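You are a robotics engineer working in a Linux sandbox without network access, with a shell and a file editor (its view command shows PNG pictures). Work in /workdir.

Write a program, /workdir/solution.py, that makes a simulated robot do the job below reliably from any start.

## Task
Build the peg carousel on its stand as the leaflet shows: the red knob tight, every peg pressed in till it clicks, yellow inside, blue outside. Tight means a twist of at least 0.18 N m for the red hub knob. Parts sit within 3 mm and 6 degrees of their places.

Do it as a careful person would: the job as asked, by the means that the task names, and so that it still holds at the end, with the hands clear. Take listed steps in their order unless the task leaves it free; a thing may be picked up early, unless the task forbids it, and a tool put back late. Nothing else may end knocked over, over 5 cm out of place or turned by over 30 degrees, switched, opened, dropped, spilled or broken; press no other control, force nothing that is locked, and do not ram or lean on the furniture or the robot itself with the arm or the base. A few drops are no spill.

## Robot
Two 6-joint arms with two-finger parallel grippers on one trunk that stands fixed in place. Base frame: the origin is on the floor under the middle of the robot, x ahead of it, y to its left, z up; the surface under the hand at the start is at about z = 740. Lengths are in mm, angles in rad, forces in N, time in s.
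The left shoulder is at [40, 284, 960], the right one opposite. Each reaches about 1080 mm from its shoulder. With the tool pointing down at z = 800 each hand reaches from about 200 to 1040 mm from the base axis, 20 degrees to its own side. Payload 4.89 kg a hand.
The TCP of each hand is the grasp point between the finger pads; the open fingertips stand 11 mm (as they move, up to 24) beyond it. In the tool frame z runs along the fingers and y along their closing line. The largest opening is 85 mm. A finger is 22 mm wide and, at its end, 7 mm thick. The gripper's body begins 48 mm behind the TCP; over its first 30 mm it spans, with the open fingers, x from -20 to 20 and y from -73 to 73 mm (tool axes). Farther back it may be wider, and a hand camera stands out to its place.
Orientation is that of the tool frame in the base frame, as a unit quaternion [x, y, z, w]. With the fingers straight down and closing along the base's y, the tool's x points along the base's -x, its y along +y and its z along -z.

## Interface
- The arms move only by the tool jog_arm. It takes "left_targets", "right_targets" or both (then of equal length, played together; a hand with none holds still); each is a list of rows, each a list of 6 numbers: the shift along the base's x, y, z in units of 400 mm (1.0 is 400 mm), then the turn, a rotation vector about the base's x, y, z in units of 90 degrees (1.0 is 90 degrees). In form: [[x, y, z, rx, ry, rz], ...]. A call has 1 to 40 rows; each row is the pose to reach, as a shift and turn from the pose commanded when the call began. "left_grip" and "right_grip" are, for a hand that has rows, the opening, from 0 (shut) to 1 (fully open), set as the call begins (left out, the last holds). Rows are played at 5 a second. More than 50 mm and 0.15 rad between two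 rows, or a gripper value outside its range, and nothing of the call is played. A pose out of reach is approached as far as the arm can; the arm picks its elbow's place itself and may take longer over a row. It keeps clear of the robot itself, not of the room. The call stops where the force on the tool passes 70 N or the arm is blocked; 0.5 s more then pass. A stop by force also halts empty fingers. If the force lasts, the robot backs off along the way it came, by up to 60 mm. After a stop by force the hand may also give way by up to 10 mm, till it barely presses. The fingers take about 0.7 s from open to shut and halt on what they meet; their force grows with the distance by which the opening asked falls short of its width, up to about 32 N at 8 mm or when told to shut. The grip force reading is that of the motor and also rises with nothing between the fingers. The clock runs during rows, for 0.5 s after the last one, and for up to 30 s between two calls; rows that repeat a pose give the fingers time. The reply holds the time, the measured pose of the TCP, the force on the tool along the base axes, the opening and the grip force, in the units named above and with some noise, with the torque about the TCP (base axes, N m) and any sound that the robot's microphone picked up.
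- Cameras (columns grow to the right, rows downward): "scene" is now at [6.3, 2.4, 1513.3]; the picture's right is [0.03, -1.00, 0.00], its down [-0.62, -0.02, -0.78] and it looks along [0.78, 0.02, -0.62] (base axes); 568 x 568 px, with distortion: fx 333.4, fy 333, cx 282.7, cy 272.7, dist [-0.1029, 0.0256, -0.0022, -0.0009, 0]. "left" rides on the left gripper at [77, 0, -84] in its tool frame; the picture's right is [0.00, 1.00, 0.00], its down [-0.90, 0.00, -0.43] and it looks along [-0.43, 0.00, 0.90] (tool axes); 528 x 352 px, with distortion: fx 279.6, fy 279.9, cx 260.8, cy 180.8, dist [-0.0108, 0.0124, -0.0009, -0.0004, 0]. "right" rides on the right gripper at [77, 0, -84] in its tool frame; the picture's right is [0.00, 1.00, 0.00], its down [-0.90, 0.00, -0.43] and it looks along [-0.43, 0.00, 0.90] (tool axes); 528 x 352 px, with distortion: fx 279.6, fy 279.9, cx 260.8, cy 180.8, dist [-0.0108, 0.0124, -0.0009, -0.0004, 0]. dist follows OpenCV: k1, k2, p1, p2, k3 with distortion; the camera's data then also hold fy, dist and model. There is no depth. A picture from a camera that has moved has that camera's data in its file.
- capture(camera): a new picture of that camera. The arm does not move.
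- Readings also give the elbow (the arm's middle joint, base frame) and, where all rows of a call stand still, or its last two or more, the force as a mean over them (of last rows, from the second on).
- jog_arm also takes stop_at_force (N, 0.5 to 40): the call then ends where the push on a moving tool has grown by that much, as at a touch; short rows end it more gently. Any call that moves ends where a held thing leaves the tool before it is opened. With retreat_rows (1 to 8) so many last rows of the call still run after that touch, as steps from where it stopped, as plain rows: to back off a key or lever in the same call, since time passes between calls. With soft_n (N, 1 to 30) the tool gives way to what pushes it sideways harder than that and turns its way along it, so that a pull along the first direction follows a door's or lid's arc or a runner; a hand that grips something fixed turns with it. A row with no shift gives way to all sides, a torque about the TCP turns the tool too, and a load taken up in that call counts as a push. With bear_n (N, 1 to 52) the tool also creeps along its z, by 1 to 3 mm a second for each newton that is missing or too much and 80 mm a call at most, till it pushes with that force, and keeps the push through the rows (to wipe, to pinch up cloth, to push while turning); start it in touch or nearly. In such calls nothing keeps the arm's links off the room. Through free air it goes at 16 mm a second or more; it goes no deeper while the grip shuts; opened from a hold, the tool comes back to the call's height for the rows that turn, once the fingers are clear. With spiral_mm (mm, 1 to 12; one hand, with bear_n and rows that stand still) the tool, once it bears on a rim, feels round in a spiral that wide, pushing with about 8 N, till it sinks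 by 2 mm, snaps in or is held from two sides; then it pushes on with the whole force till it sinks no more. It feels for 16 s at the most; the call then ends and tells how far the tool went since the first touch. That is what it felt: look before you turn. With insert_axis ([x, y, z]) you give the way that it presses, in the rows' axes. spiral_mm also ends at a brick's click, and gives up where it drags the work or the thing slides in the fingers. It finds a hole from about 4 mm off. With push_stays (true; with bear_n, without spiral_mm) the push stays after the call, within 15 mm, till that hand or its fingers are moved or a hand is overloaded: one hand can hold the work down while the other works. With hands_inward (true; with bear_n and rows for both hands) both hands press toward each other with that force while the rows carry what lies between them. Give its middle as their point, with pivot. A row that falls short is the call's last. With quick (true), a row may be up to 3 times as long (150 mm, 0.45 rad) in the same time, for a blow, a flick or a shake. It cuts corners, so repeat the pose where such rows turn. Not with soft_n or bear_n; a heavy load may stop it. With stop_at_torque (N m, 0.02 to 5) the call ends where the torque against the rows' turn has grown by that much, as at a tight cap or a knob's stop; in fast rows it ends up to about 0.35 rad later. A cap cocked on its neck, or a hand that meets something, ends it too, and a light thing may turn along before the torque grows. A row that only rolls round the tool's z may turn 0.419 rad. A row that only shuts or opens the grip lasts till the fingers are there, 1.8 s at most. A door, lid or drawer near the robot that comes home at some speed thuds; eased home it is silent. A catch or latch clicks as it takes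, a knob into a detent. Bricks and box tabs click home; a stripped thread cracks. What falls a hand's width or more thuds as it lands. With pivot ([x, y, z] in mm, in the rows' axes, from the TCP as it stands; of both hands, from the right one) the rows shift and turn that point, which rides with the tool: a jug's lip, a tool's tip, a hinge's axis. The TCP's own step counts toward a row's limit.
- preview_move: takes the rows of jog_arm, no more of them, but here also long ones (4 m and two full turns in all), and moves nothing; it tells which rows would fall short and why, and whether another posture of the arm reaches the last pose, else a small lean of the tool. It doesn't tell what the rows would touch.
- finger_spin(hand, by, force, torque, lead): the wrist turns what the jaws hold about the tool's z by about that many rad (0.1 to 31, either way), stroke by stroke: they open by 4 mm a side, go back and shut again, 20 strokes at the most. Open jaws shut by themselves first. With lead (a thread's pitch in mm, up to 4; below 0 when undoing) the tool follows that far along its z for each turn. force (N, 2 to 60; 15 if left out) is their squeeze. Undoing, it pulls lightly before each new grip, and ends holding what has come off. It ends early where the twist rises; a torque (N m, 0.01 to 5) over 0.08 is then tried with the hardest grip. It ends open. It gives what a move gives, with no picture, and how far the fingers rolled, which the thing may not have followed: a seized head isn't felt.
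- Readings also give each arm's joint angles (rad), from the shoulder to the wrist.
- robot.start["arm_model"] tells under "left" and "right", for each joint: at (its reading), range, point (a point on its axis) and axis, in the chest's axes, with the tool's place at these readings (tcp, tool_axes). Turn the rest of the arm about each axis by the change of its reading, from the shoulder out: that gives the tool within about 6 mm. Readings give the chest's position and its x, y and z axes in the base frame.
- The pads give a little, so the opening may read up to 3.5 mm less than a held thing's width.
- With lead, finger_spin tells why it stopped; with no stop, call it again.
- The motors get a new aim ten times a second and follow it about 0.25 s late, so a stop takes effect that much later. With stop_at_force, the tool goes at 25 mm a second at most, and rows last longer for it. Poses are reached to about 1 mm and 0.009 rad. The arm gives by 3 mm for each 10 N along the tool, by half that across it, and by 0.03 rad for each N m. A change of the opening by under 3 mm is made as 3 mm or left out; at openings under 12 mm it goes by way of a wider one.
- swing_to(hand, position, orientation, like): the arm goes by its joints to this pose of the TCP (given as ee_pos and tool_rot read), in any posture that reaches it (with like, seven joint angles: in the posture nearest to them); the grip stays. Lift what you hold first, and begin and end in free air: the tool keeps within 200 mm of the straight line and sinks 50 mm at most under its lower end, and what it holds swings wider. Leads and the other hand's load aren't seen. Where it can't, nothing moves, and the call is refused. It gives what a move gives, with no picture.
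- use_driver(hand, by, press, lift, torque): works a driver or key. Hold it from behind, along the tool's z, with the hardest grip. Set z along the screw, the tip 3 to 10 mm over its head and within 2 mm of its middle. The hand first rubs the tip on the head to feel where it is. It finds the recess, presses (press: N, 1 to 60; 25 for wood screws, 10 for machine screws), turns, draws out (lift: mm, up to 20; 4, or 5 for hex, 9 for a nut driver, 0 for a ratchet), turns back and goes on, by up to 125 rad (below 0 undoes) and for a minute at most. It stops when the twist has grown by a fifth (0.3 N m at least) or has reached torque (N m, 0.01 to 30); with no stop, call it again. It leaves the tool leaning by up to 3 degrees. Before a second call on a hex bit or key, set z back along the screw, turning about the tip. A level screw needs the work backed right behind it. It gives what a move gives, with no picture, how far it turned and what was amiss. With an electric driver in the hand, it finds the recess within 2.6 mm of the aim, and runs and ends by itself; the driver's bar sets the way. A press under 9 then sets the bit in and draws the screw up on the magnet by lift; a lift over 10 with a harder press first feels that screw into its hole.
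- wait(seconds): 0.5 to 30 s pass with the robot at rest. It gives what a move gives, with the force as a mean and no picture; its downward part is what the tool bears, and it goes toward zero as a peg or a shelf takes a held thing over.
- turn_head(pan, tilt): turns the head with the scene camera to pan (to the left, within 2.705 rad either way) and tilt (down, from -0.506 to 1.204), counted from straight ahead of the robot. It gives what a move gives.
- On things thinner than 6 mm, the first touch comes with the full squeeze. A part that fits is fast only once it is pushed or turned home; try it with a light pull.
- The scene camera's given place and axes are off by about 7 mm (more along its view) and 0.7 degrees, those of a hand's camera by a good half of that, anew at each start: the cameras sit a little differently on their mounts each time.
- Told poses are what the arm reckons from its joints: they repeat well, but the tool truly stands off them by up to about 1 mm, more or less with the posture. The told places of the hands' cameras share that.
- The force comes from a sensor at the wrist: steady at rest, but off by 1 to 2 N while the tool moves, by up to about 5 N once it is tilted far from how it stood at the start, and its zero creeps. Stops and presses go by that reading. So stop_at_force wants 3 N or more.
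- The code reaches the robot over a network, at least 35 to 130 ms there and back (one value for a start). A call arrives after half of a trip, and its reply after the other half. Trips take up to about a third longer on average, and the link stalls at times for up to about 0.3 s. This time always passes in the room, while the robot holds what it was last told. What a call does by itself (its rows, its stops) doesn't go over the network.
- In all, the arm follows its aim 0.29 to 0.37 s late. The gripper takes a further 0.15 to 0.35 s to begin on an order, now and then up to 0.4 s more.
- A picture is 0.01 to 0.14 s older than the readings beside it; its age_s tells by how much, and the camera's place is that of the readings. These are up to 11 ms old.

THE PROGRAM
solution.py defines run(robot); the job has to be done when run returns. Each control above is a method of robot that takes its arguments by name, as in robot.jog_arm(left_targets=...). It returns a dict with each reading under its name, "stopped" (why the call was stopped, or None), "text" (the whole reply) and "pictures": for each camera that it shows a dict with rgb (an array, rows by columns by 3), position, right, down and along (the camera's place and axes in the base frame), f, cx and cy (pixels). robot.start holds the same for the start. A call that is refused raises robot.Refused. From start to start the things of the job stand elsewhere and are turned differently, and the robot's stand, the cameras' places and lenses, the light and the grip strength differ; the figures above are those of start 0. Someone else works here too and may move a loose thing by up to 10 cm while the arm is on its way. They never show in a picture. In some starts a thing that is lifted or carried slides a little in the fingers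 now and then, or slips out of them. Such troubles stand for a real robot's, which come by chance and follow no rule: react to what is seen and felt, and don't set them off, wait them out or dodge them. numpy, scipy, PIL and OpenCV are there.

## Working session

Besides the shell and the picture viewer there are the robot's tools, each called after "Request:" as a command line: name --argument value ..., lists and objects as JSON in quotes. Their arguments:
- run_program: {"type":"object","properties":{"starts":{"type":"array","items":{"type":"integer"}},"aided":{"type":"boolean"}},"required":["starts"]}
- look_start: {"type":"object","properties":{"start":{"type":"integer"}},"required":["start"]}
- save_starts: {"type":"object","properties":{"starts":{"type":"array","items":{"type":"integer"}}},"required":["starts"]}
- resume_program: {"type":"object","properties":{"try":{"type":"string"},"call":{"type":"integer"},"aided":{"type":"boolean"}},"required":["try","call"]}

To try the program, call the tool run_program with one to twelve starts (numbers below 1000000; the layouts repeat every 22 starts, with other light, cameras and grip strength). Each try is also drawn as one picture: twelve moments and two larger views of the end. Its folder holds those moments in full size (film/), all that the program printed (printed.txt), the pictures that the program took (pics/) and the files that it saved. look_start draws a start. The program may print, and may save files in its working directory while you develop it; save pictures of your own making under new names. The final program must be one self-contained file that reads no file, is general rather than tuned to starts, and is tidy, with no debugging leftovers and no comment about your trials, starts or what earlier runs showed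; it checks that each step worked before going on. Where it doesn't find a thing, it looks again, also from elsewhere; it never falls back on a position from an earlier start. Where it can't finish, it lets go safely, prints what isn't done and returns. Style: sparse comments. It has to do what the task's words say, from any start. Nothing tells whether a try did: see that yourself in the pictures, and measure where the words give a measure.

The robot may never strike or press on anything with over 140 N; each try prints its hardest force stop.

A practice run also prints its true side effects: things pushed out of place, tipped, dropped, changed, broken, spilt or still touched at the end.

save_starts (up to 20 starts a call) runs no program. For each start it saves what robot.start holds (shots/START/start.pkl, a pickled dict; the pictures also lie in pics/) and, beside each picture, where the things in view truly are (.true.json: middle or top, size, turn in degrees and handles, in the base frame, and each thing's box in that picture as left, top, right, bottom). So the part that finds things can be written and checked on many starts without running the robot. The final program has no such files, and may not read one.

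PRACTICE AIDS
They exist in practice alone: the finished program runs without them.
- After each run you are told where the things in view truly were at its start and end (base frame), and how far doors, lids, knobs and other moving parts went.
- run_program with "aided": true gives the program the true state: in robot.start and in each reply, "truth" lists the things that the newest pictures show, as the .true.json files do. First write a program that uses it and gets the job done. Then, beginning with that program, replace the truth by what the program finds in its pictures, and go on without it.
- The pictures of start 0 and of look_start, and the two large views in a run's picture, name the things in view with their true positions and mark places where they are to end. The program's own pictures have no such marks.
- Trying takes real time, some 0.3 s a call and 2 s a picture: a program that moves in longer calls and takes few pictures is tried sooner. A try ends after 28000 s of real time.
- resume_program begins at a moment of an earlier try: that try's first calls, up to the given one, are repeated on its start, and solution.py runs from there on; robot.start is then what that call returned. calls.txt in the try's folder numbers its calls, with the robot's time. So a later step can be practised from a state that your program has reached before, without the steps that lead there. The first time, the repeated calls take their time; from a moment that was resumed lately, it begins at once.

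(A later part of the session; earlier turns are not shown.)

View /workdir/runs/013_start3/film.png

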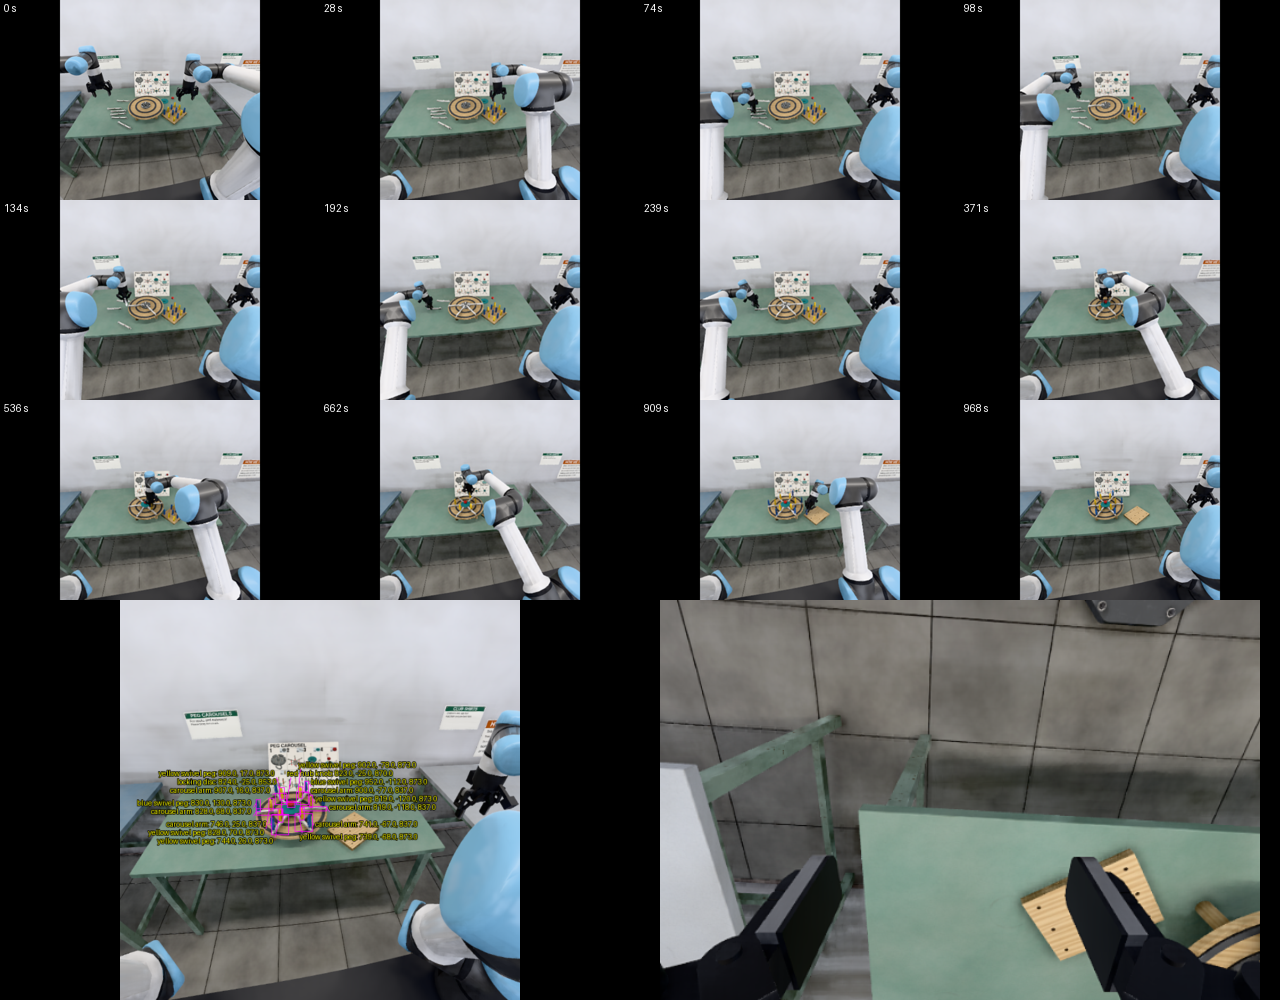

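```bash
cd /workdir && sed -n 160,392p runs/013_start7/log.txt | grep -v "fit_pose" | cut -c1-200
```

```text
 102  171.6 pick left white arm rest 0 [840.31 464.02 740.  ] rpy[  0.    0.  -84.3] lean 0
 103  176.9     jog_ l 22 {'left_grip': 0.24} p [844.8, 421.0, 796.7] F [0.4, -1.0, 0.5] o 19.4 
 104  177.7     jog_ l 1 {'left_grip': 0.24} p [844.9, 421.0, 797.0] F [0.5, -0.7, 0.0] o 19.4 
 105  177.7    look left 
 105  177.7    fit arm share 0.97 moved [ 0.08 -0.    0.  ] rpy[ 0.  0. -0.]
 106  178.7     jog_ l 1  p [844.9, 421.0, 797.0] F [0.4, -0.9, 0.2] o 19.4 
 107  180.5     jog_ l 2 {'stop_at_force': 6} p [844.6, 421.0, 766.8] F [0.2, -0.6, 0.3] o 19.4 
 108  182.0     jog_ l 1 {'left_grip': 0.0} p [844.6, 420.8, 767.0] F [0.3, -0.7, 0.2] o 11.9 
 109  182.0    look left 
 109  182.0    fit arm share 0.94 moved [-0.2  -0.04  0.  ] rpy[0.  0.  0.1]
 110  183.6     jog_ l 2 {'stop_at_force': 20} p [844.0, 420.7, 789.2] F [0.6, -1.1, -1.0] o 11.9 
 111  185.5     jog_ l 22  p [844.1, 418.7, 940.4] F [0.2, -0.3, -0.6] o 0.0 heard: thud | stopped in row 7 (left hand): the held thing left the tool; the commanded pose is now the measured one
 111  185.5 SETBACK in fit_part the left hand was stopped on its way
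 111  185.5 recover 
 111  185.5 search 
 112  189.0     jog_ l 14 {'left_grip': 1.0} p [820.1, 394.5, 962.4] F [0.1, -0.4, -0.9] o 85.3 
 113  189.0    look left 
 113  189.0    notice loose {'arm': 2, 'disc': 1, 'knob': 1, 'peg': 12}
 113  189.0 fit_part ('arm', 'white') =====
 113  189.0 pick left white arm rest 0 [852.64 465.8  740.  ] rpy[  0.    0.  -88.1] lean 0
 114  192.8     jog_ l 14 {'left_grip': 0.24} p [854.3, 422.7, 796.7] F [0.1, -0.1, -0.1] o 20.2 
 115  192.8    look left 
 115  192.8    fit arm share 0.98 moved [-0.12 -0.03  0.  ] rpy[0.  0.  0.1]
 116  193.7     jog_ l 1  p [854.3, 422.7, 796.7] F [0.2, -0.7, -0.3] o 20.2 
 117  195.6     jog_ l 2 {'stop_at_force': 6} p [854.4, 422.5, 766.2] F [0.2, -0.3, 0.1] o 20.2 
 118  197.0     jog_ l 1 {'left_grip': 0.0} p [854.4, 422.5, 766.3] F [0.0, -0.3, 0.3] o 11.9 
 119  197.0    look left 
 119  197.0    fit arm share 0.96 moved [ 0.17 -0.04  0.  ] rpy[0. 0. 0.]
 120  198.6     jog_ l 2 {'stop_at_force': 20} p [854.4, 422.7, 788.8] F [0.7, -0.6, -0.3] o 11.9 
 121  200.3     jog_ l 22  p [856.3, 423.1, 922.6] F [-0.3, 0.2, -0.6] o 0.0 heard: thud | stopped in row 5 (left hand): the held thing left the tool; the commanded pose is now the measured one
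 121  200.3 SETBACK in fit_part the left hand was stopped on its way
 121  200.3 recover 
 121  200.3 search 
 122  203.9     jog_ l 14 {'left_grip': 1.0} p [829.4, 398.1, 962.2] F [0.4, -0.7, 0.2] o 85.3 
 123  203.9    look left 
 123  203.9    notice loose {'arm': 1, 'disc': 1, 'knob': 1, 'peg': 12}
 123  203.9    spot_stray [864.79 403.97 740.  ] rpy[ 0.  0. 55.]
 124  208.4     jog_ l 13 {'left_grip': 1.0} p [852.6, 450.0, 917.4] F [0.3, -0.7, 0.3] o 85.3 
 125  208.4    look left 
 126  211.7     jog_ l 13 {'left_grip': 1.0} p [817.4, 404.7, 917.7] F [0.6, 0.1, 0.1] o 85.3 
 127  211.7    look left 
 128  215.1     jog_ l 13 {'left_grip': 1.0} p [851.4, 358.1, 917.7] F [0.4, -0.3, -0.2] o 85.3 
 129  215.1    look left 
 129  215.1    notice loose {'arm': 1, 'disc': 1, 'knob': 1, 'peg': 12}
 129  215.1    notice loose {'arm': 1, 'disc': 1, 'knob': 1, 'peg': 12}
 129  215.1    notice loose {'arm': 1, 'disc': 1, 'knob': 1, 'peg': 12}
 129  215.1    notice_stray missing [] last white arm rest 1 [908.15 457.15 749.2 ] rpy[  89.7    1.  -124.3]
 129  215.1 fit_part ('arm', 'white') =====
 129  215.1 pick left white arm rest 1 [908.15 457.15 749.2 ] rpy[  89.7    1.  -124.3] lean -1
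 130  222.4     jog_ l 22 {'left_grip': 0.24} p [875.5, 410.9, 826.1] F [0.3, 0.0, 0.0] o 20.2 
 131  224.4     jog_ l 7 {'left_grip': 0.24} p [878.5, 424.5, 803.8] F [0.6, -0.9, 0.2] o 20.2 
 132  224.4    look left 
 132  224.4    fit arm share 0.81 moved [-0.35 -0.   -0.66] rpy[ 0.  -0.3 -0. ]
 133  225.4     jog_ l 1  p [879.4, 424.3, 804.0] F [0.5, -0.8, -0.1] o 20.2 
 134  227.2     jog_ l 2 {'stop_at_force': 6} p [879.5, 424.4, 773.7] F [-0.3, 0.6, 0.0] o 20.2 
 135  228.4     jog_ l 1 {'left_grip': 0.0} p [879.4, 424.3, 773.6] F [0.2, 0.0, 0.4] o 13.0 
 136  228.4    look left 
 136  228.4    fit arm share 0.81 moved [-0.03  0.   -0.82] rpy[ 0.  -0.3 -0. ]
 137  230.1     jog_ l 2 {'stop_at_force': 20} p [879.2, 424.4, 796.1] F [1.0, -0.7, 0.0] o 13.0 
 137  230.1 set_down [709.01 389.49 750.34] rpy[39.  0. 30.]
 138  235.2     jog_ l 22  p [779.1, 429.8, 872.0] F [-1.8, -0.1, -0.7] o 13.0 
 139  238.2     jog_ l 12  p [738.6, 424.0, 792.9] F [-2.4, 0.6, -1.5] o 13.0 
 140  238.2    look left 
 140  238.2 check_grip 
 140  238.2    fit arm share 0.38 moved [ 0.11 -0.7   0.57] rpy[ 0.  0. -0.]
 140  238.2    fit arm share 0.39 moved [-0.46  3.4   0.32] rpy[-0.  -0.   0.1]
 141  240.3     jog_ l 2 {'stop_at_force': 4} p [738.5, 424.7, 766.7] F [-2.2, 0.4, 0.4] o 13.3 stopped in row 2 (left hand): FORCE
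 141  240.3    lower HEIGHT -4.6
 142  241.6     jog_ l 1 {'left_grip': 0.2} p [738.4, 424.7, 767.0] F [-2.2, 0.1, 0.8] o 16.9 
 143  243.1     jog_ l 4  p [719.6, 457.6, 796.5] F [-2.6, 1.0, -0.9] o 16.9 
 143  243.1 search 
 144  246.3     jog_ l 12 {'left_grip': 1.0} p [782.0, 421.4, 963.4] F [-0.3, -0.4, -0.7] o 85.0 
 145  246.3    look left 
 145  246.3    notice loose {'arm': 2, 'disc': 1, 'knob': 1, 'peg': 12}
 145  246.3 pick left white arm rest 0 [708.45 391.28 740.  ] rpy[ 0.   0.  29.8] lean 0
 146  248.8     jog_ l 8 {'left_grip': 0.24} p [745.1, 413.2, 797.2] F [0.6, 0.3, -1.1] o 19.4 
 147  248.8    look left 
 147  248.8    fit arm share 0.97 moved [-0.23  0.2   0.  ] rpy[ 0.   0.  -0.1]
 148  249.8     jog_ l 1  p [745.1, 413.1, 797.1] F [0.5, 0.1, -1.2] o 19.4 
 149  251.6     jog_ l 2 {'stop_at_force': 6} p [745.6, 412.8, 767.1] F [-0.2, -0.4, -0.1] o 19.4 
 150  252.8     jog_ l 1 {'left_grip': 0.0} p [745.6, 412.8, 767.0] F [-0.3, -0.1, -0.4] o 11.9 
 151  252.8    look left 
 151  252.8    fit arm share 0.96 moved [0.2  0.69 0.  ] rpy[ 0.  0. -0.]
 152  254.4     jog_ l 2 {'stop_at_force': 20} p [745.5, 412.9, 788.5] F [0.6, -0.3, 0.3] o 10.4 
 153  255.0     jog_ l 22  p [745.1, 412.8, 790.8] F [0.0, -0.5, -0.2] o 0.0 stopped in row 1 (left hand): the held thing left the tool; the commanded pose is now the measured one
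 153  255.0 SETBACK in fit_part the left hand was stopped on its way
 153  255.0 recover 
 153  255.0 search 
 154  257.3     jog_ l 8 {'left_grip': 1.0} p [779.6, 426.3, 963.0] F [0.3, -0.4, -1.2] o 85.0 
 155  257.3    look left 
 155  257.3    notice loose {'arm': 1, 'disc': 1, 'knob': 1, 'peg': 12}
 155  257.3    spot_stray [775.36 410.83 740.  ] rpy[ 0.  0. 30.]
 156  261.9     jog_ l 14 {'left_grip': 1.0} p [764.4, 457.3, 917.5] F [0.0, -0.2, 0.2] o 85.0 
 157  261.9    look left 
 158  265.3     jog_ l 13 {'left_grip': 1.0} p [727.7, 411.1, 917.8] F [0.5, 0.5, -0.1] o 85.0 
 159  265.3    look left 
 160  268.8     jog_ l 13 {'left_grip': 1.0} p [762.6, 364.5, 917.4] F [-0.3, -0.2, -0.2] o 85.0 
 161  268.8    look left 
 161  268.8    notice loose {'arm': 1, 'disc': 1, 'knob': 1, 'peg': 12}
 161  268.8    notice loose {'arm': 1, 'disc': 1, 'knob': 1, 'peg': 12}
 161  268.8    notice loose {'arm': 1, 'disc': 1, 'knob': 1, 'peg': 12}
 161  268.8    notice_stray missing [] last white arm rest 1 [714.11 381.57 748.88] rpy[90.   0.9 31.5]
 161  268.8 fit_part ('arm', 'white') =====
 161  268.8 pick left white arm rest 1 [714.11 381.57 748.88] rpy[90.   0.9 31.5] lean -1
 162  273.4     jog_ l 9 {'left_grip': 0.24} p [755.1, 399.5, 803.6] F [0.2, -0.9, -0.2] o 20.2 
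 163  273.4    look left 
 163  273.4    fit arm share 0.83 moved [ 0.01 -0.   -0.43] rpy[ 0.  -0.2  0. ]
 164  274.3     jog_ l 1  p [755.1, 399.5, 803.7] F [0.3, -0.8, -0.3] o 20.2 
 165  276.1     jog_ l 2 {'stop_at_force': 6} p [754.0, 399.6, 773.3] F [0.0, -0.8, 0.0] o 20.2 
 166  277.4     jog_ l 1 {'left_grip': 0.0} p [754.0, 399.6, 773.3] F [-0.4, -0.6, 0.2] o 13.0 
 167  277.4    look left 
 167  277.4    fit arm share 0.81 moved [-0.23 -0.   -0.67] rpy[-0.   0.1 -0. ]
 168  279.0     jog_ l 2 {'stop_at_force': 20} p [753.7, 399.3, 795.7] F [-0.2, -0.8, 0.0] o 13.0 
 168  279.0 set_down [709.01 389.49 750.34] rpy[39.  0. 30.]
 169  283.7     jog_ l 20  p [738.8, 425.1, 792.9] F [-1.9, 0.4, -0.9] o 13.0 
 170  283.7    look left 
 170  283.7 check_grip 
 170  283.7    fit arm share 0.38 moved [ 0.11 -1.1   0.89] rpy[-0.  0. -0.]
 170  283.7    fit arm share 0.42 moved [-1.46  6.95  0.39] rpy[ 0.   0.2 -4.4]
 171  285.8     jog_ l 2 {'stop_at_force': 4} p [738.1, 425.8, 766.3] F [-1.2, 1.1, 0.9] o 13.3 stopped in row 2 (left hand): FORCE
 171  285.8    lower HEIGHT -4.7
 172  287.5     jog_ l 1 {'left_grip': 0.2} p [738.2, 425.6, 766.8] F [-2.0, 1.1, 0.5] o 16.6 
 173  288.9     jog_ l 4  p [719.3, 458.0, 796.8] F [-2.1, 0.4, -1.3] o 16.9 
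 173  288.9 search 
 174  292.0     jog_ l 12 {'left_grip': 1.0} p [782.6, 420.7, 963.3] F [0.0, -0.6, -0.5] o 85.3 
 175  292.0    look left 
 175  292.0    notice loose {'arm': 2, 'disc': 1, 'knob': 1, 'peg': 12}
 175  292.0 pick left white arm rest 0 [705.36 396.23 740.  ] rpy[ 0.   0.  29.7] lean 0
 176  294.6     jog_ l 8 {'left_grip': 0.24} p [742.3, 417.4, 797.1] F [0.5, 0.0, 0.1] o 19.4 
 177  294.6    look left 
 177  294.6    fit arm share 0.97 moved [-0.24 -0.04  0.  ] rpy[0. 0. 0.]
 178  295.5     jog_ l 1  p [742.3, 417.4, 796.9] F [0.5, -0.1, 0.0] o 19.4 
 179  297.3     jog_ l 2 {'stop_at_force': 6} p [742.3, 417.3, 766.6] F [0.5, -0.2, 0.2] o 19.4 
 180  298.8     jog_ l 1 {'left_grip': 0.0} p [742.3, 417.4, 766.6] F [0.4, -0.1, 0.2] o 11.9 
 181  298.8    look left 
 181  298.8    fit arm share 0.98 moved [0.37 0.41 0.  ] rpy[ 0.  0. -0.]
 182  300.4     jog_ l 2 {'stop_at_force': 20} p [742.4, 417.3, 788.6] F [0.6, -0.5, -0.5] o 11.9 
 183  305.5     jog_ l 22  p [772.8, 96.4, 890.1] F [0.4, -0.3, -0.9] o 11.9 
 184  307.3     jog_ l 6  p [771.7, 90.7, 877.5] F [-0.1, -0.7, 0.2] o 11.9 
 185  307.3    look left 
 185  307.3 check_grip 
 185  307.3    fit arm share 0.95 moved [ 0.14 -0.02 -0.  ] rpy[ 0.  0. -0.]
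 185  307.3 slip_on [809.3   71.54 828.97] rpy[  0.    0.  153.4]
 186  308.3     jog_ l 1  p [771.6, 90.7, 872.7] F [0.5, -0.5, 0.5] o 11.9 
 187  310.0     jog_ l 2 {'stop_at_force': 5} p [771.6, 90.5, 855.2] F [0.4, -0.1, 0.3] o 11.9 stopped in row 2 (left hand): FORCE
 187  310.0    lower HEIGHT -0.3
 187  310.0 leave 
 188  311.3     jog_ l 1 {'left_grip': 0.24} p [771.6, 90.5, 855.2] F [0.5, -0.2, 0.3] o 19.4 
 189  312.5     jog_ l 3  p [771.6, 90.4, 885.1] F [0.4, -0.1, -0.3] o 19.4 
 190  312.5    look left 
 190  312.5    fit arm share 0.97 moved [-0.3   0.02  0.  ] rpy[0. 0. 0.]
 190  312.5 fit_part ('arm', 'white') =====
 190  312.5 pick left white arm rest 0 [992.78 329.38 740.  ] rpy[  0.    0.  -80.9] lean 35
 191  317.8     jog_ l 22 {'left_grip': 0.24} p [899.2, 194.6, 935.2] F [-0.6, -1.0, -0.7] o 19.4 
 192  322.8     jog_ l 22 {'left_grip': 0.24} p [994.6, 315.3, 798.9] F [-1.2, -0.1, -0.5] o 19.4 
 193  322.8    look left 
 193  322.8    fit arm share 0.96 moved [0.06 0.47 0.  ] rpy[ 0.   0.  -0.3]
 194  323.8     jog_ l 1  p [995.7, 315.7, 799.1] F [-0.8, -0.3, -0.5] o 19.4 
 195  325.9     jog_ l 2 {'stop_at_force': 6} p [998.6, 294.8, 768.9] F [-0.8, -0.5, -0.8] o 19.4 
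 196  327.1     jog_ l 1 {'left_grip': 0.0} p [998.7, 294.9, 769.1] F [-1.0, -0.2, -0.6] o 11.9 
 197  327.1    look left 
 197  327.1    fit arm share 0.79 moved [ 0.66 -0.    0.  ] rpy[ 0.   0.  -0.2]
 198  328.7     jog_ l 2 {'stop_at_force': 20} p [998.9, 294.8, 790.4] F [-1.2, -0.8, -1.0] o 11.9 
 199  333.9     jog_ l 22  p [882.7, 34.9, 880.0] F [-0.2, 0.7, -0.6] o 11.9 
 200  333.9    look left 
 200  333.9 check_grip 
 200  333.9    fit arm share 0.07 moved [0.02 0.05 0.  ] rpy[0. 0. 0.]
 200  333.9    fit arm share 0.58 moved [-3.89  0.12  4.3 ] rpy[ 0.   5.1 -0.1]
 200  333.9 slip_on [851.86  50.04 828.97] rpy[  0.    0.  -26.6]
 201  334.9     jog_ l 1  p [883.9, 34.6, 873.7] F [-1.9, 0.5, -1.0] o 11.9 
 202  336.0     jog_ l 2 {'stop_at_force': 5} p [883.5, 34.9, 872.3] F [-1.5, 1.1, -0.4] o 11.9 stopped in row 1 (left hand): FORCE
 202  336.0    lower HEIGHT 15.2
 203  339.7     jog_ l 2 {'bear_n': 6, 'spiral_mm': 3, 'insert_axis': [0, 0, -1]} p [882.1, 34.8, 857.2] F [-1.1, 0.9, 0.2] o 11.9 the left tool went since the first touch: [-1.0, 0.2, -11.3] | stoppe
 204  340.6     jog_ l 1  p [882.1, 34.8, 857.1] F [-0.6, 0.7, -0.1] o 11.9 
 204  340.6 leave 
 205  342.4     jog_ l 1 {'left_grip': 0.24} p [882.1, 34.8, 857.2] F [-0.8, 0.7, -0.3] o 19.4 
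 206  343.9     jog_ l 4  p [857.5, 46.7, 886.7] F [-1.2, 1.1, 0.1] o 19.4 
 207  343.9    look left 
 207  343.9    fit arm share 0.47 moved [ 1.39 -0.17  0.  ] rpy[0.  0.  0.8]
 207  343.9 SETBACK in leave the white arm does not sit in its place
 207  343.9 SETBACK in fit_part the white arm does not sit in its place
 207  343.9 recover 
 207  343.9 search 
 208  346.5     jog_ l 9 {'left_grip': 1.0} p [854.2, 47.0, 954.3] F [0.7, -0.4, 0.0] o 85.3 
 209  346.5    look left 
 209  346.5    notice loose {'arm': 0, 'disc': 1, 'knob': 1, 'peg': 12}
 209  346.5    spot_stray [917.71  17.97 828.17] rpy[  0.   0. 155.]
 210  350.8     jog_ l 12 {'left_grip': 1.0} p [911.5, 87.7, 944.0] F [-0.8, -0.4, -0.3] o 85.3 
 211  350.8    look left 
 212  353.8     jog_ l 11 {'left_grip': 1.0} p [873.6, 38.4, 953.9] F [-0.3, 0.1, -0.3] o 85.3 
 213  353.8    look left 
 214  356.8     jog_ l 11 {'left_grip': 1.0} p [860.8, -22.0, 943.3] F [1.0, 0.7, 0.2] o 85.3 
 215  356.8    look left 
 215  356.8    notice loose {'arm': 0, 'disc': 1, 'knob': 1, 'peg': 12}
 215  356.8    notice loose {'arm': 0, 'disc': 1, 'knob': 1, 'peg': 12}
 215  356.8    notice loose {'arm': 0, 'disc': 1, 'knob': 1, 'peg': 12}
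 215  356.8    notice_stray missing [] last white arm rest 0 [852.94  49.29 829.57] rpy[ -0.    0.3 -26. ]
 215  356.8 fit_part ('arm', 'white') =====
 215  356.8 pick left white arm rest 0 [852.94  49.29 829.57] rpy[ -0.    0.3 -26. ] lean 5
 216  362.5     jog_ l 12 {'left_grip': 0.24} p [888.4, 31.9, 887.0] F [-0.4, -0.6, 0.8] o 19.4 
 217  362.5    look left 
 217  362.5    fit arm share 0.94 moved [-0.17  0.09 -0.  ] rpy[-0. -0.  0.]
 218  363.5     jog_ l 1  p [888.5, 31.9, 886.6] F [0.0, -0.7, 0.9] o 19.4 
 219  365.4     jog_ l 2 {'stop_at_force': 6} p [890.4, 31.2, 856.6] F [0.4, -0.3, -0.3] o 19.4 
 220  367.0     jog_ l 1 {'left_grip': 0.0} p [890.3, 31.1, 856.7] F [0.4, 0.0, 0.0] o 11.9 
 221  367.0    look left 
 221  367.0    fit arm share 0.93 moved [0.17 0.19 0.  ] rpy[ 0.   0.  -0.1]
 221  367.0 leave 
 222  368.8     jog_ l 1 {'left_grip': 0.24} p [890.3, 31.1, 856.7] F [0.4, -0.1, -0.1] o 19.4 
 223  370.0     jog_ l 3  p [888.0, 32.4, 887.0] F [0.3, -0.5, 0.0] o 19.4 
 224  370.0    look left 
 224  370.0    fit arm share 0.93 moved [1.57 0.13 0.  ] rpy[0.  0.  0.6]
 224  370.0 fit_part ('disc', 'teal') =====
 224  370.0 pick right teal disc rest 0 [ 993.78 -163.09  740.  ] rpy[0.  0.  9.4] lean 15
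 225  375.3     jog_ l 22  p [505.9, 559.0, 1127.3] F [0.6, -0.6, -0.4] o 19.4 
 226  377.2     jog_ l 6  p [400.3, 560.1, 1099.5] F [1.1, -0.6, 0.0] o 19.4 
 227  382.4     jog_ r 22 {'right_grip': 0.52} p [962.1, -269.7, 884.9] F [0.3, 0.8, -0.5] o 43.9 
 228  384.1     jog_ r 5 {'right_grip': 0.52} p [979.8, -165.2, 804.7] F [-0.1, 1.2, -0.3] o 43.9 
 229  384.1    look right 
 229  384.1    fit disc share 0.91 moved [0.58 0.8  0.  ] rpy[0. 0. 0.]
 230  385.0     jog_ r 1  p [980.6, -164.7, 803.8] F [0.2, 0.9, -0.3] o 43.9 
 231  387.1     jog_ r 2 {'stop_at_force': 6} p [989.0, -163.2, 770.4] F [0.1, 0.6, -0.4] o 43.9 
 232  388.3     jog_ r 1 {'right_grip': 0.0} p [988.9, -163.1, 770.5] F [0.3, 0.6, -0.2] o 31.7 
 233  388.3    look right 
 233  388.3    fit disc share 0.84 moved [-0.18  0.17  0.  ] rpy[0. 0. 0.]
 234  390.5     jog_ r 2 {'stop_at_force': 20} p [989.1, -163.0, 806.1] F [0.2, 0.7, -0.9] o 31.7 
 235  394.8     jog_ r 18  p [825.5, 59.1, 911.7] F [-0.1, 0.7, -0.3] o 31.7 
 236  394.8    look right 
 236  394.8 check_grip 
 236  394.8    fit disc share 0.81 moved [0.02 0.17 0.  ] rpy[-0.  0.  0.]
```

```bash
cd /workdir && cat dev/v.py dev/data.py; cat src/30_fit.py
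```

```text
# usage: v.py run scale cols overlay n...
exec(open('/workdir/dev/data.py').read())
run=sys.argv[1]; R=rec(run); N=[min(R,key=lambda k:abs(k-int(n))) for n in sys.argv[5:]]
sheet([drawn(run,n,float(sys.argv[2]),int(sys.argv[4])) for n in N],int(sys.argv[3]),'/tmp/a.png')
import pickle,glob,sys,time
for f in sorted(glob.glob('/workdir/src/[0-4]*.py')): exec(compile(open(f).read(),f,'exec'))
np.set_printoptions(precision=2,suppress=True,linewidth=200)
STARTS=[1,2,3,5,7,8,9,12,14,16,18,19]
def raw(s): return pickle.load(open(f'/workdir/runs/006_start{s}/views.pkl','rb'))
def views(s): return {k:View(d['pic'],d['tool'],d['opening']) for k,d in raw(s).items()}
def sheet(ims,cols,out,scale=1):
    ims=[np.clip(i,0,255).astype(np.uint8) for i in ims]; ims=[np.dstack([i]*3) if i.ndim==2 else i for i in ims]
    ims=[cv2.resize(i,None,fx=scale,fy=scale,interpolation=cv2.INTER_AREA if scale<1 else cv2.INTER_CUBIC) for i in ims]
    H=max(i.shape[0] for i in ims);W=max(i.shape[1] for i in ims)
    ims=[np.pad(i,((0,H-i.shape[0]),(0,W-i.shape[1]),(0,0))) for i in ims]
    while len(ims)%cols: ims.append(ims[0]*0)
    cv2.imwrite(out,np.vstack([np.hstack(ims[i:i+cols]) for i in range(0,len(ims),cols)])[...,::-1])
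def calviews(s):
    C=pickle.load(open('/workdir/dev/cal.pkl','rb')); V=views(s)
    for k,v in V.items(): x=C[s,k[0]]; v.remount(np.r_[x[3:6],x[6:9]/300])
    return V,flat(*C[s,'l'][:3])
def old(n,run='004_start0'):
    x0=np.load('/workdir/dev/x0.npy'); d=pickle.load(open(f'/workdir/runs/{run}/{n}.pkl','rb')); side='left' if n[0] in 'LAG' else 'right'; r=d['r']
    x=x0[8:14] if side=='left' else x0[14:20]
    return View(d['pic'],frame(r[side+'_ee_pos'],Rotation.from_quat(r[side+'_tool_rot']).as_rotvec()),r[side+'_opening'],np.r_[x[:3],x[3:]/200])
def plane(o,u,w,a0,a1,b0,b1,res):
    A,B=np.meshgrid(np.arange(a0,a1,res),np.arange(b1,b0,-res)); return np.array(o,float)+A[...,None]*u+B[...,None]*w
def grid(im,a0,b1,res,step=5):
    im=np.ascontiguousarray(np.clip(im,0,255).astype(np.uint8)); h,w=im.shape[:2]
    for k in range(-200,200,step):
        x=int(round((k-a0)/res)); y=int(round((b1-k)/res))
        if 0<=x<w: im[::8,x]=(255,0,0); k%(2*step) or cv2.putText(im,str(k),(x+1,10),0,0.35,(255,0,255),1)
        if 0<=y<h: im[y,::8]=(255,0,0); k%(2*step) or cv2.putText(im,str(k),(0,y-2),0,0.35,(255,0,255),1)
    return im
import json
def rec(run): return {d['n']:d for d in pickle.load(open(f'/workdir/runs/{run}/views.pkl','rb'))}
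_REC={}
def rview(run,n):
    R=_REC.get(run) or _REC.setdefault(run,rec(run)); d=R[n]; F=sorted([f for f in glob.glob(f'/workdir/runs/{run}/pics/*t.png') if '/000_' not in f],key=lambda f:int(f.split('/')[-1].split('_')[0]))
    assert len(F)==len(R),(len(F),len(R))
    b=F[list(R).index(n)][:-4]; p=json.load(open(b+'.json')); p['rgb']=cv2.imread(b+'.png')[...,::-1]
    return View(p,d['tool'],d['opening'],d['mount'],d['gain'])
def drawn(run,n,scale=1,over=True):
    v=rview(run,n); im=cv2.resize(np.clip(v.rgb,0,255).astype(np.uint8),None,fx=scale,fy=scale,interpolation=cv2.INTER_CUBIC)
    for k,c,p,pl in _REC[run][n]['things'] if over else ():
        for sh in () if k in('stand','leaflet') else BODIES[k] if p[2,2]<.7 else FACES.get(k,BODIES[k]):
            px=(v.project(apply(p,sh))+0.5)*scale-0.5
            if abs(px).max()<3000: cv2.polylines(im,[cv2.convexHull(np.round(px*8).astype(np.int32))],True,(255,0,255),1,cv2.LINE_AA,3)
    im=np.ascontiguousarray(im[::-1,::-1]); cv2.putText(im,str(n),(4,16),0,0.6,(255,255,0),2); return im
def state(run,n):
    d=rec(run)[n]
    class Rb: start=pickle.load(open('/workdir/shots/0/start.pkl','rb'))
    T=[]
    for k,c,p,pl in d['things']: t=Thing(k,p,c); t.fitted_to=T[0] if pl else None; T.append(t)
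    B=Bench(T[0].pose); B.things=[B.stand]+T[1:]; H=[Hand(Rb,x) for x in('left','right')]
    for h in H: h.pose=h.aim=Planner.parked(h)
    h=H[d['side']=='right']; h.pose=h.aim=d['tool']; h.opening=d['opening']
    if d['held']: h.take(min([t for t in T if t.kind==d['held'][0]],key=lambda t:gap_between(t.pose,d['held'][2])[0]))
    return B,Planner(B,H),h
class Rb: pass
def bench_of(s):
    V,H=calviews(s); rb=Rb(); rb.start=pickle.load(open(f'/workdir/shots/{s}/start.pkl','rb'))
    H=H@flat(0,0,0,hub_yaw([v for k,v in V.items() if 'cal' in k],H))
    for side in 'lr':
        g=white_balance([v for k,v in V.items() if 'cal' in k and k[0]==side],H)
        for k,v in V.items():
            if k[0]==side: v.rgb*=np.float32(g)
    B=Bench(H); P=Planner(B,[Hand(rb,x) for x in('left','right')])
    for k,v in V.items(): B.notice(v) if 'sur' in k else B.map_ground(v)
    B.find_leaflet(); return B,P,V
COL=dict(white=(255,255,255),teal=(0,200,200),red=(255,40,40),blue=(60,90,255),yellow=(255,230,0),wood=(200,150,80))
def top(B,label='',sc=0.5):
    W,Hh=int(1300*sc),int(850*sc); ys,xs=np.meshgrid(650-np.arange(W)/sc,1350-np.arange(Hh)/sc)
    bare=View.pick(B.bare,(np.stack([xs,ys],-1)-B.grid[0,0,:2])[...,::-1]/4); im=np.ascontiguousarray((bare[...,None]*(40,80,50)).astype(np.uint8))
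    px=lambda p:np.round(np.c_[(650-p[:,1])*sc,(1350-p[:,0])*sc]).astype(np.int32)
    for y in(-420,420):
        for r in (900,1000,1100): cv2.circle(im,tuple(px(np.array([[60,y]]))[0].tolist()),int(r*sc),(70,70,70),1)
    for t in B.things:
        for s in SOLIDS[t.kind][:1 if t.kind=='leaflet' else 9]: cv2.polylines(im,[cv2.convexHull(px(apply(t.pose,corners(s))))],True,COL[t.colour],1)
    cv2.putText(im,str(label),(5,20),0,0.7,(255,255,0),2); return im


def find_edges(view, image, pixels, normals, reach, least):
    """Where the image falls most steeply along each normal, and whether it falls enough."""
    steps = np.arange(-reach - 1, reach + 1.01, 0.25)
    line = pixels[:, None] + steps[:, None] * normals[:, None]
    values = view.pick(image, line)
    fall = values[:, :-6] - values[:, 6:]
    best, rows = fall.argmax(1), np.arange(len(fall))
    inner = np.clip(best, 1, fall.shape[1] - 2)
    before, peak, after = (fall[rows, inner + k] for k in (-1, 0, 1))
    offset = steps[inner + 3] + 0.125 * (before - after) / np.minimum(before - 2 * peak + after, -1e-6)
    found = pixels + offset[:, None] * normals
    clear = [view.pick(view.clear, found + k * normals) > 0.99 for k in (-1.5, 1.5)]
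    return found, (best == inner) & (peak > least) & clear[0] & clear[1]


class Edges:
    """Points of a model, each matched to an edge in one view."""

    def __init__(self, view, image, pose, points, normals, reach, least):
        self.view, self.sought = view, len(points)
        found, good = points[:, :2], np.zeros(len(points), bool)
        if len(points):
            found, good = find_edges(view, image, view.project(apply(pose, points)), normals, reach, least)
        self.points, self.normals, self.found = points[good], normals[good], found[good]

    def misses(self, pose):
        return ((self.view.project(apply(pose, self.points)) - self.found) * self.normals).sum(1)


def ring_edges(view, pose, reach, hidden=0):
    eye, round_ = apply(inverse(pose), view.eye), circle(1, 0, n=90)
    points = np.vstack([radius * round_ for radius in RING_EDGES])
    outward = np.vstack([sign * round_ for sign in (-1, 1, -1, 1)])
    points[((eye - points) * outward).sum(1) > 0, 2] = -RING_HEIGHT
    here, beside, out = (view.project(apply(pose, points + d)) for d in (0, np.cross(outward, UP), outward))
    normals = unit((beside - here)[:, ::-1] * (1, -1))
    normals *= -np.sign(((out - here) * normals).sum(1))[:, None]
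    seen = view.pick(view.clear - hidden, here) > 0.99
    return Edges(view, view.rgb[..., 0], pose, points[seen], normals[seen], reach, 15)


def outline(view, pose, shape):
    """Points along the outline of a convex shape, with their pixels and outward normals."""
    pixels = view.project(apply(pose, shape))
    order = cv2.convexHull(np.float32(pixels), returnPoints=False)[:, 0]
    order = np.append(order, order[0])
    sides = np.diff(pixels[order], axis=0)
    along = np.r_[0, np.cumsum(np.linalg.norm(sides, axis=1))]
    at = np.arange(0.5, along[-1], np.clip(along[-1] / 60, 1.5, 5))
    side = np.searchsorted(along, at) - 1
    nearness = 1 / np.maximum((apply(pose, shape[order]) - view.eye) @ view.pose[:3, 2], 1)
    points = np.stack([np.interp(at, along, c * nearness) for c in shape[order].T], -1)
    points /= np.interp(at, along, nearness)[:, None]
    return points, view.project(apply(pose, points)), unit(sides[side][:, ::-1] * (1, -1))


def shape_edges(view, pose, shapes, colour, reach, hidden=0):
    """Matches the joint outline of convex shapes. hidden is a mask of what stands in front."""
    covered = np.maximum(1 - view.clear, hidden)
    for shape in shapes if len(shapes) > 1 else ():
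        view.paint(covered, apply(pose, shape), 1)
    points, pixels, normals = map(np.vstack, zip(*(outline(view, pose, shape) for shape in shapes)))
    keep = np.zeros(0, bool)
    if len(points):
        keep = (view.pick(covered, pixels + 2 * normals) < 0.3) & (view.pick(view.clear, pixels) > 0.99)
    return Edges(view, view.tone(colour), pose, points[keep], normals[keep], reach, 12)


def slab(half_x, half_y, z, x=0.0):
    return box_points((x - half_x, x + half_x), (-half_y, half_y), (z,))


LOBES = np.vstack([circle(3.8, z, x, n=16) for x in (-13.3, 13.3) for z in (6.3, 17)])
BODIES = {kind: [corners(solid) for solid in solids] for kind, solids in SOLIDS.items()}
BODIES["knob"] = [corners(prism(0, 0, 14.9, 6, KNOB_HEIGHT)), corners(prism(0, 0, 9, 0, 6))]
BODIES["knob"] += [apply(pose, LOBES) for pose in turned_round(np.eye(4), 8)[:4]]
BODIES["peg"] = [np.vstack([slab(half, 6, z) for half, z in ((8.4, 17), (6.7, 45), (5.2, 62), (3, 75.3))]),
                 corners(prism(0, 0, 6.3, STEM, 14)), corners(prism(0, 0, 3, 0, STEM))]
# What shows of an upright part, where that is not its whole body.
FACES = {
    "arm": [circle(8.9, EYE_HEIGHT), slab(65.5, 6, 12, 65.5)]
    + [circle(7.6, SOCKET_HEIGHT, x) for x in SOCKETS.values()],
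    "peg": BODIES["peg"][:2],
}
HOLES = {
    "arm": [circle(3.5, EYE_HEIGHT)] + [circle(3.3, SOCKET_HEIGHT - 1, x) for x in SOCKETS.values()],
    "disc": [circle(4.7, DISC_HEIGHT)],
}
MARKS = {
    "arm": np.linspace((8, 0, 9), (124, 0, 9), 30),
    "disc": np.vstack([circle(40, 3), circle(26, 3, n=16)]),
    "knob": circle(10, 15),
    "peg": np.linspace((0, 0, 20), (0, 0, 72), 20),
    "block": box_points(np.linspace(-90, 90, 7), np.linspace(-72, 72, 6), (BLOCK_HEIGHT,)),
}
LUGS = [apply(flat(0, 0, LUG_TOP, (30 + 60 * k) * DEG), np.c_[LUG_OUTLINE, np.zeros(5)]) for k in range(6)]


def thing_edges(thing, view, pose, reach, hidden):
    bodies = BODIES[thing.kind]
    if pose[2, 2] < 0.7:
        return [shape_edges(view, pose, bodies, thing.colour, reach, hidden)]
    edges = [shape_edges(view, pose, FACES.get(thing.kind, bodies), thing.colour, reach, hidden)]
    if thing.kind in HOLES:
        edges.append(shape_edges(view, pose, HOLES[thing.kind], "hole", reach, hidden))
    return edges


def softened(misses, scale):
    return np.sign(misses) * scale * np.sqrt(np.log1p((misses / scale) ** 2))


def fit_pose(match, pose, give, reaches=(5, 3, 2), axes=None):
    """Moves a pose till the edges that match(pose, reach) finds agree with it.

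    give is how far it may be off along and about some axes, by default the base's, through its origin.
    Returns the pose, and the share of the edges sought that lie where it says.
    """
    before = frame(pose[:3, 3]) if axes is None else axes
    free = np.diag(np.array(give, float))[np.nonzero(give)]
    after, x = inverse(before) @ pose, np.zeros(len(free))

    def moved(x):
        return before @ frame(*(x @ free).reshape(2, 3)) @ after

    def misses(x):
        at = moved(x)
        return np.concatenate([e.misses(at) for e in edges])

    for reach in reaches:
        edges = match(moved(x), reach)
        if sum(len(e.points) for e in edges) < 12:
            return pose, 0.0
        x = least_squares(lambda x: np.r_[softened(misses(x), reach / 4), x], x, xtol=1e-4, ftol=1e-4).x
    return moved(x), (abs(misses(x)) < 1.3).sum() / sum(e.sought for e in edges)


def calibrate(views, stand):
    """The camera's mount and the stand's place that make these views agree, and how well they do."""
    def placed(x):
        for view in views:
            view.remount(x[3:] / (1, 1, 1, 300, 300, 300))
        return shifted(stand, x[:3])

    def misses(x):
        pose = placed(x)
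        return np.concatenate([e.misses(pose) for e in edges])

    x = np.zeros(9)
    for reach in (14, 14, 8, 4, 2, 2):
        pose = placed(x)
        edges = [ring_edges(view, pose, reach) for view in views]
        x = least_squares(lambda x: np.r_[softened(misses(x), reach / 5), 5 * x[2], 0.1 * x[3:]], x).x
    share = (abs(misses(x)) < 1.3).sum() / max(1, sum(e.sought for e in edges))
    return x[3:] / (1, 1, 1, 300, 300, 300), placed(x), share


def hub_yaw(views, stand):
    """The direction of a slot, from the six bright lugs between the slots."""
    points = stand[:3, 3] + np.stack([circle(radius, LUG_TOP, n=360) for radius in range(38, 43)])
    brightness = sum(view.sample(view.tone("lug"), points)[0].mean(0) for view in views)
    return np.angle(-brightness @ np.exp(6j * DEG * np.arange(360))) / 6


def white_balance(views, stand):
    """Channel gains that give the stand's wood its usual hue."""
    points = apply(stand, np.stack([circle(radius, -RING_HEIGHT) for radius in (70, 115, 135)]))
    samples = [view.sample(view.rgb, points) for view in views]
    gain = WOOD / np.median(np.vstack([rgb[seen] for rgb, seen in samples]), axis=0)
    return gain / gain.mean()
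```

```bash
cd /workdir && python3 dev/v.py 013_start7 1.5 2 1 197 200 207 140
```

```text
(no output)
```

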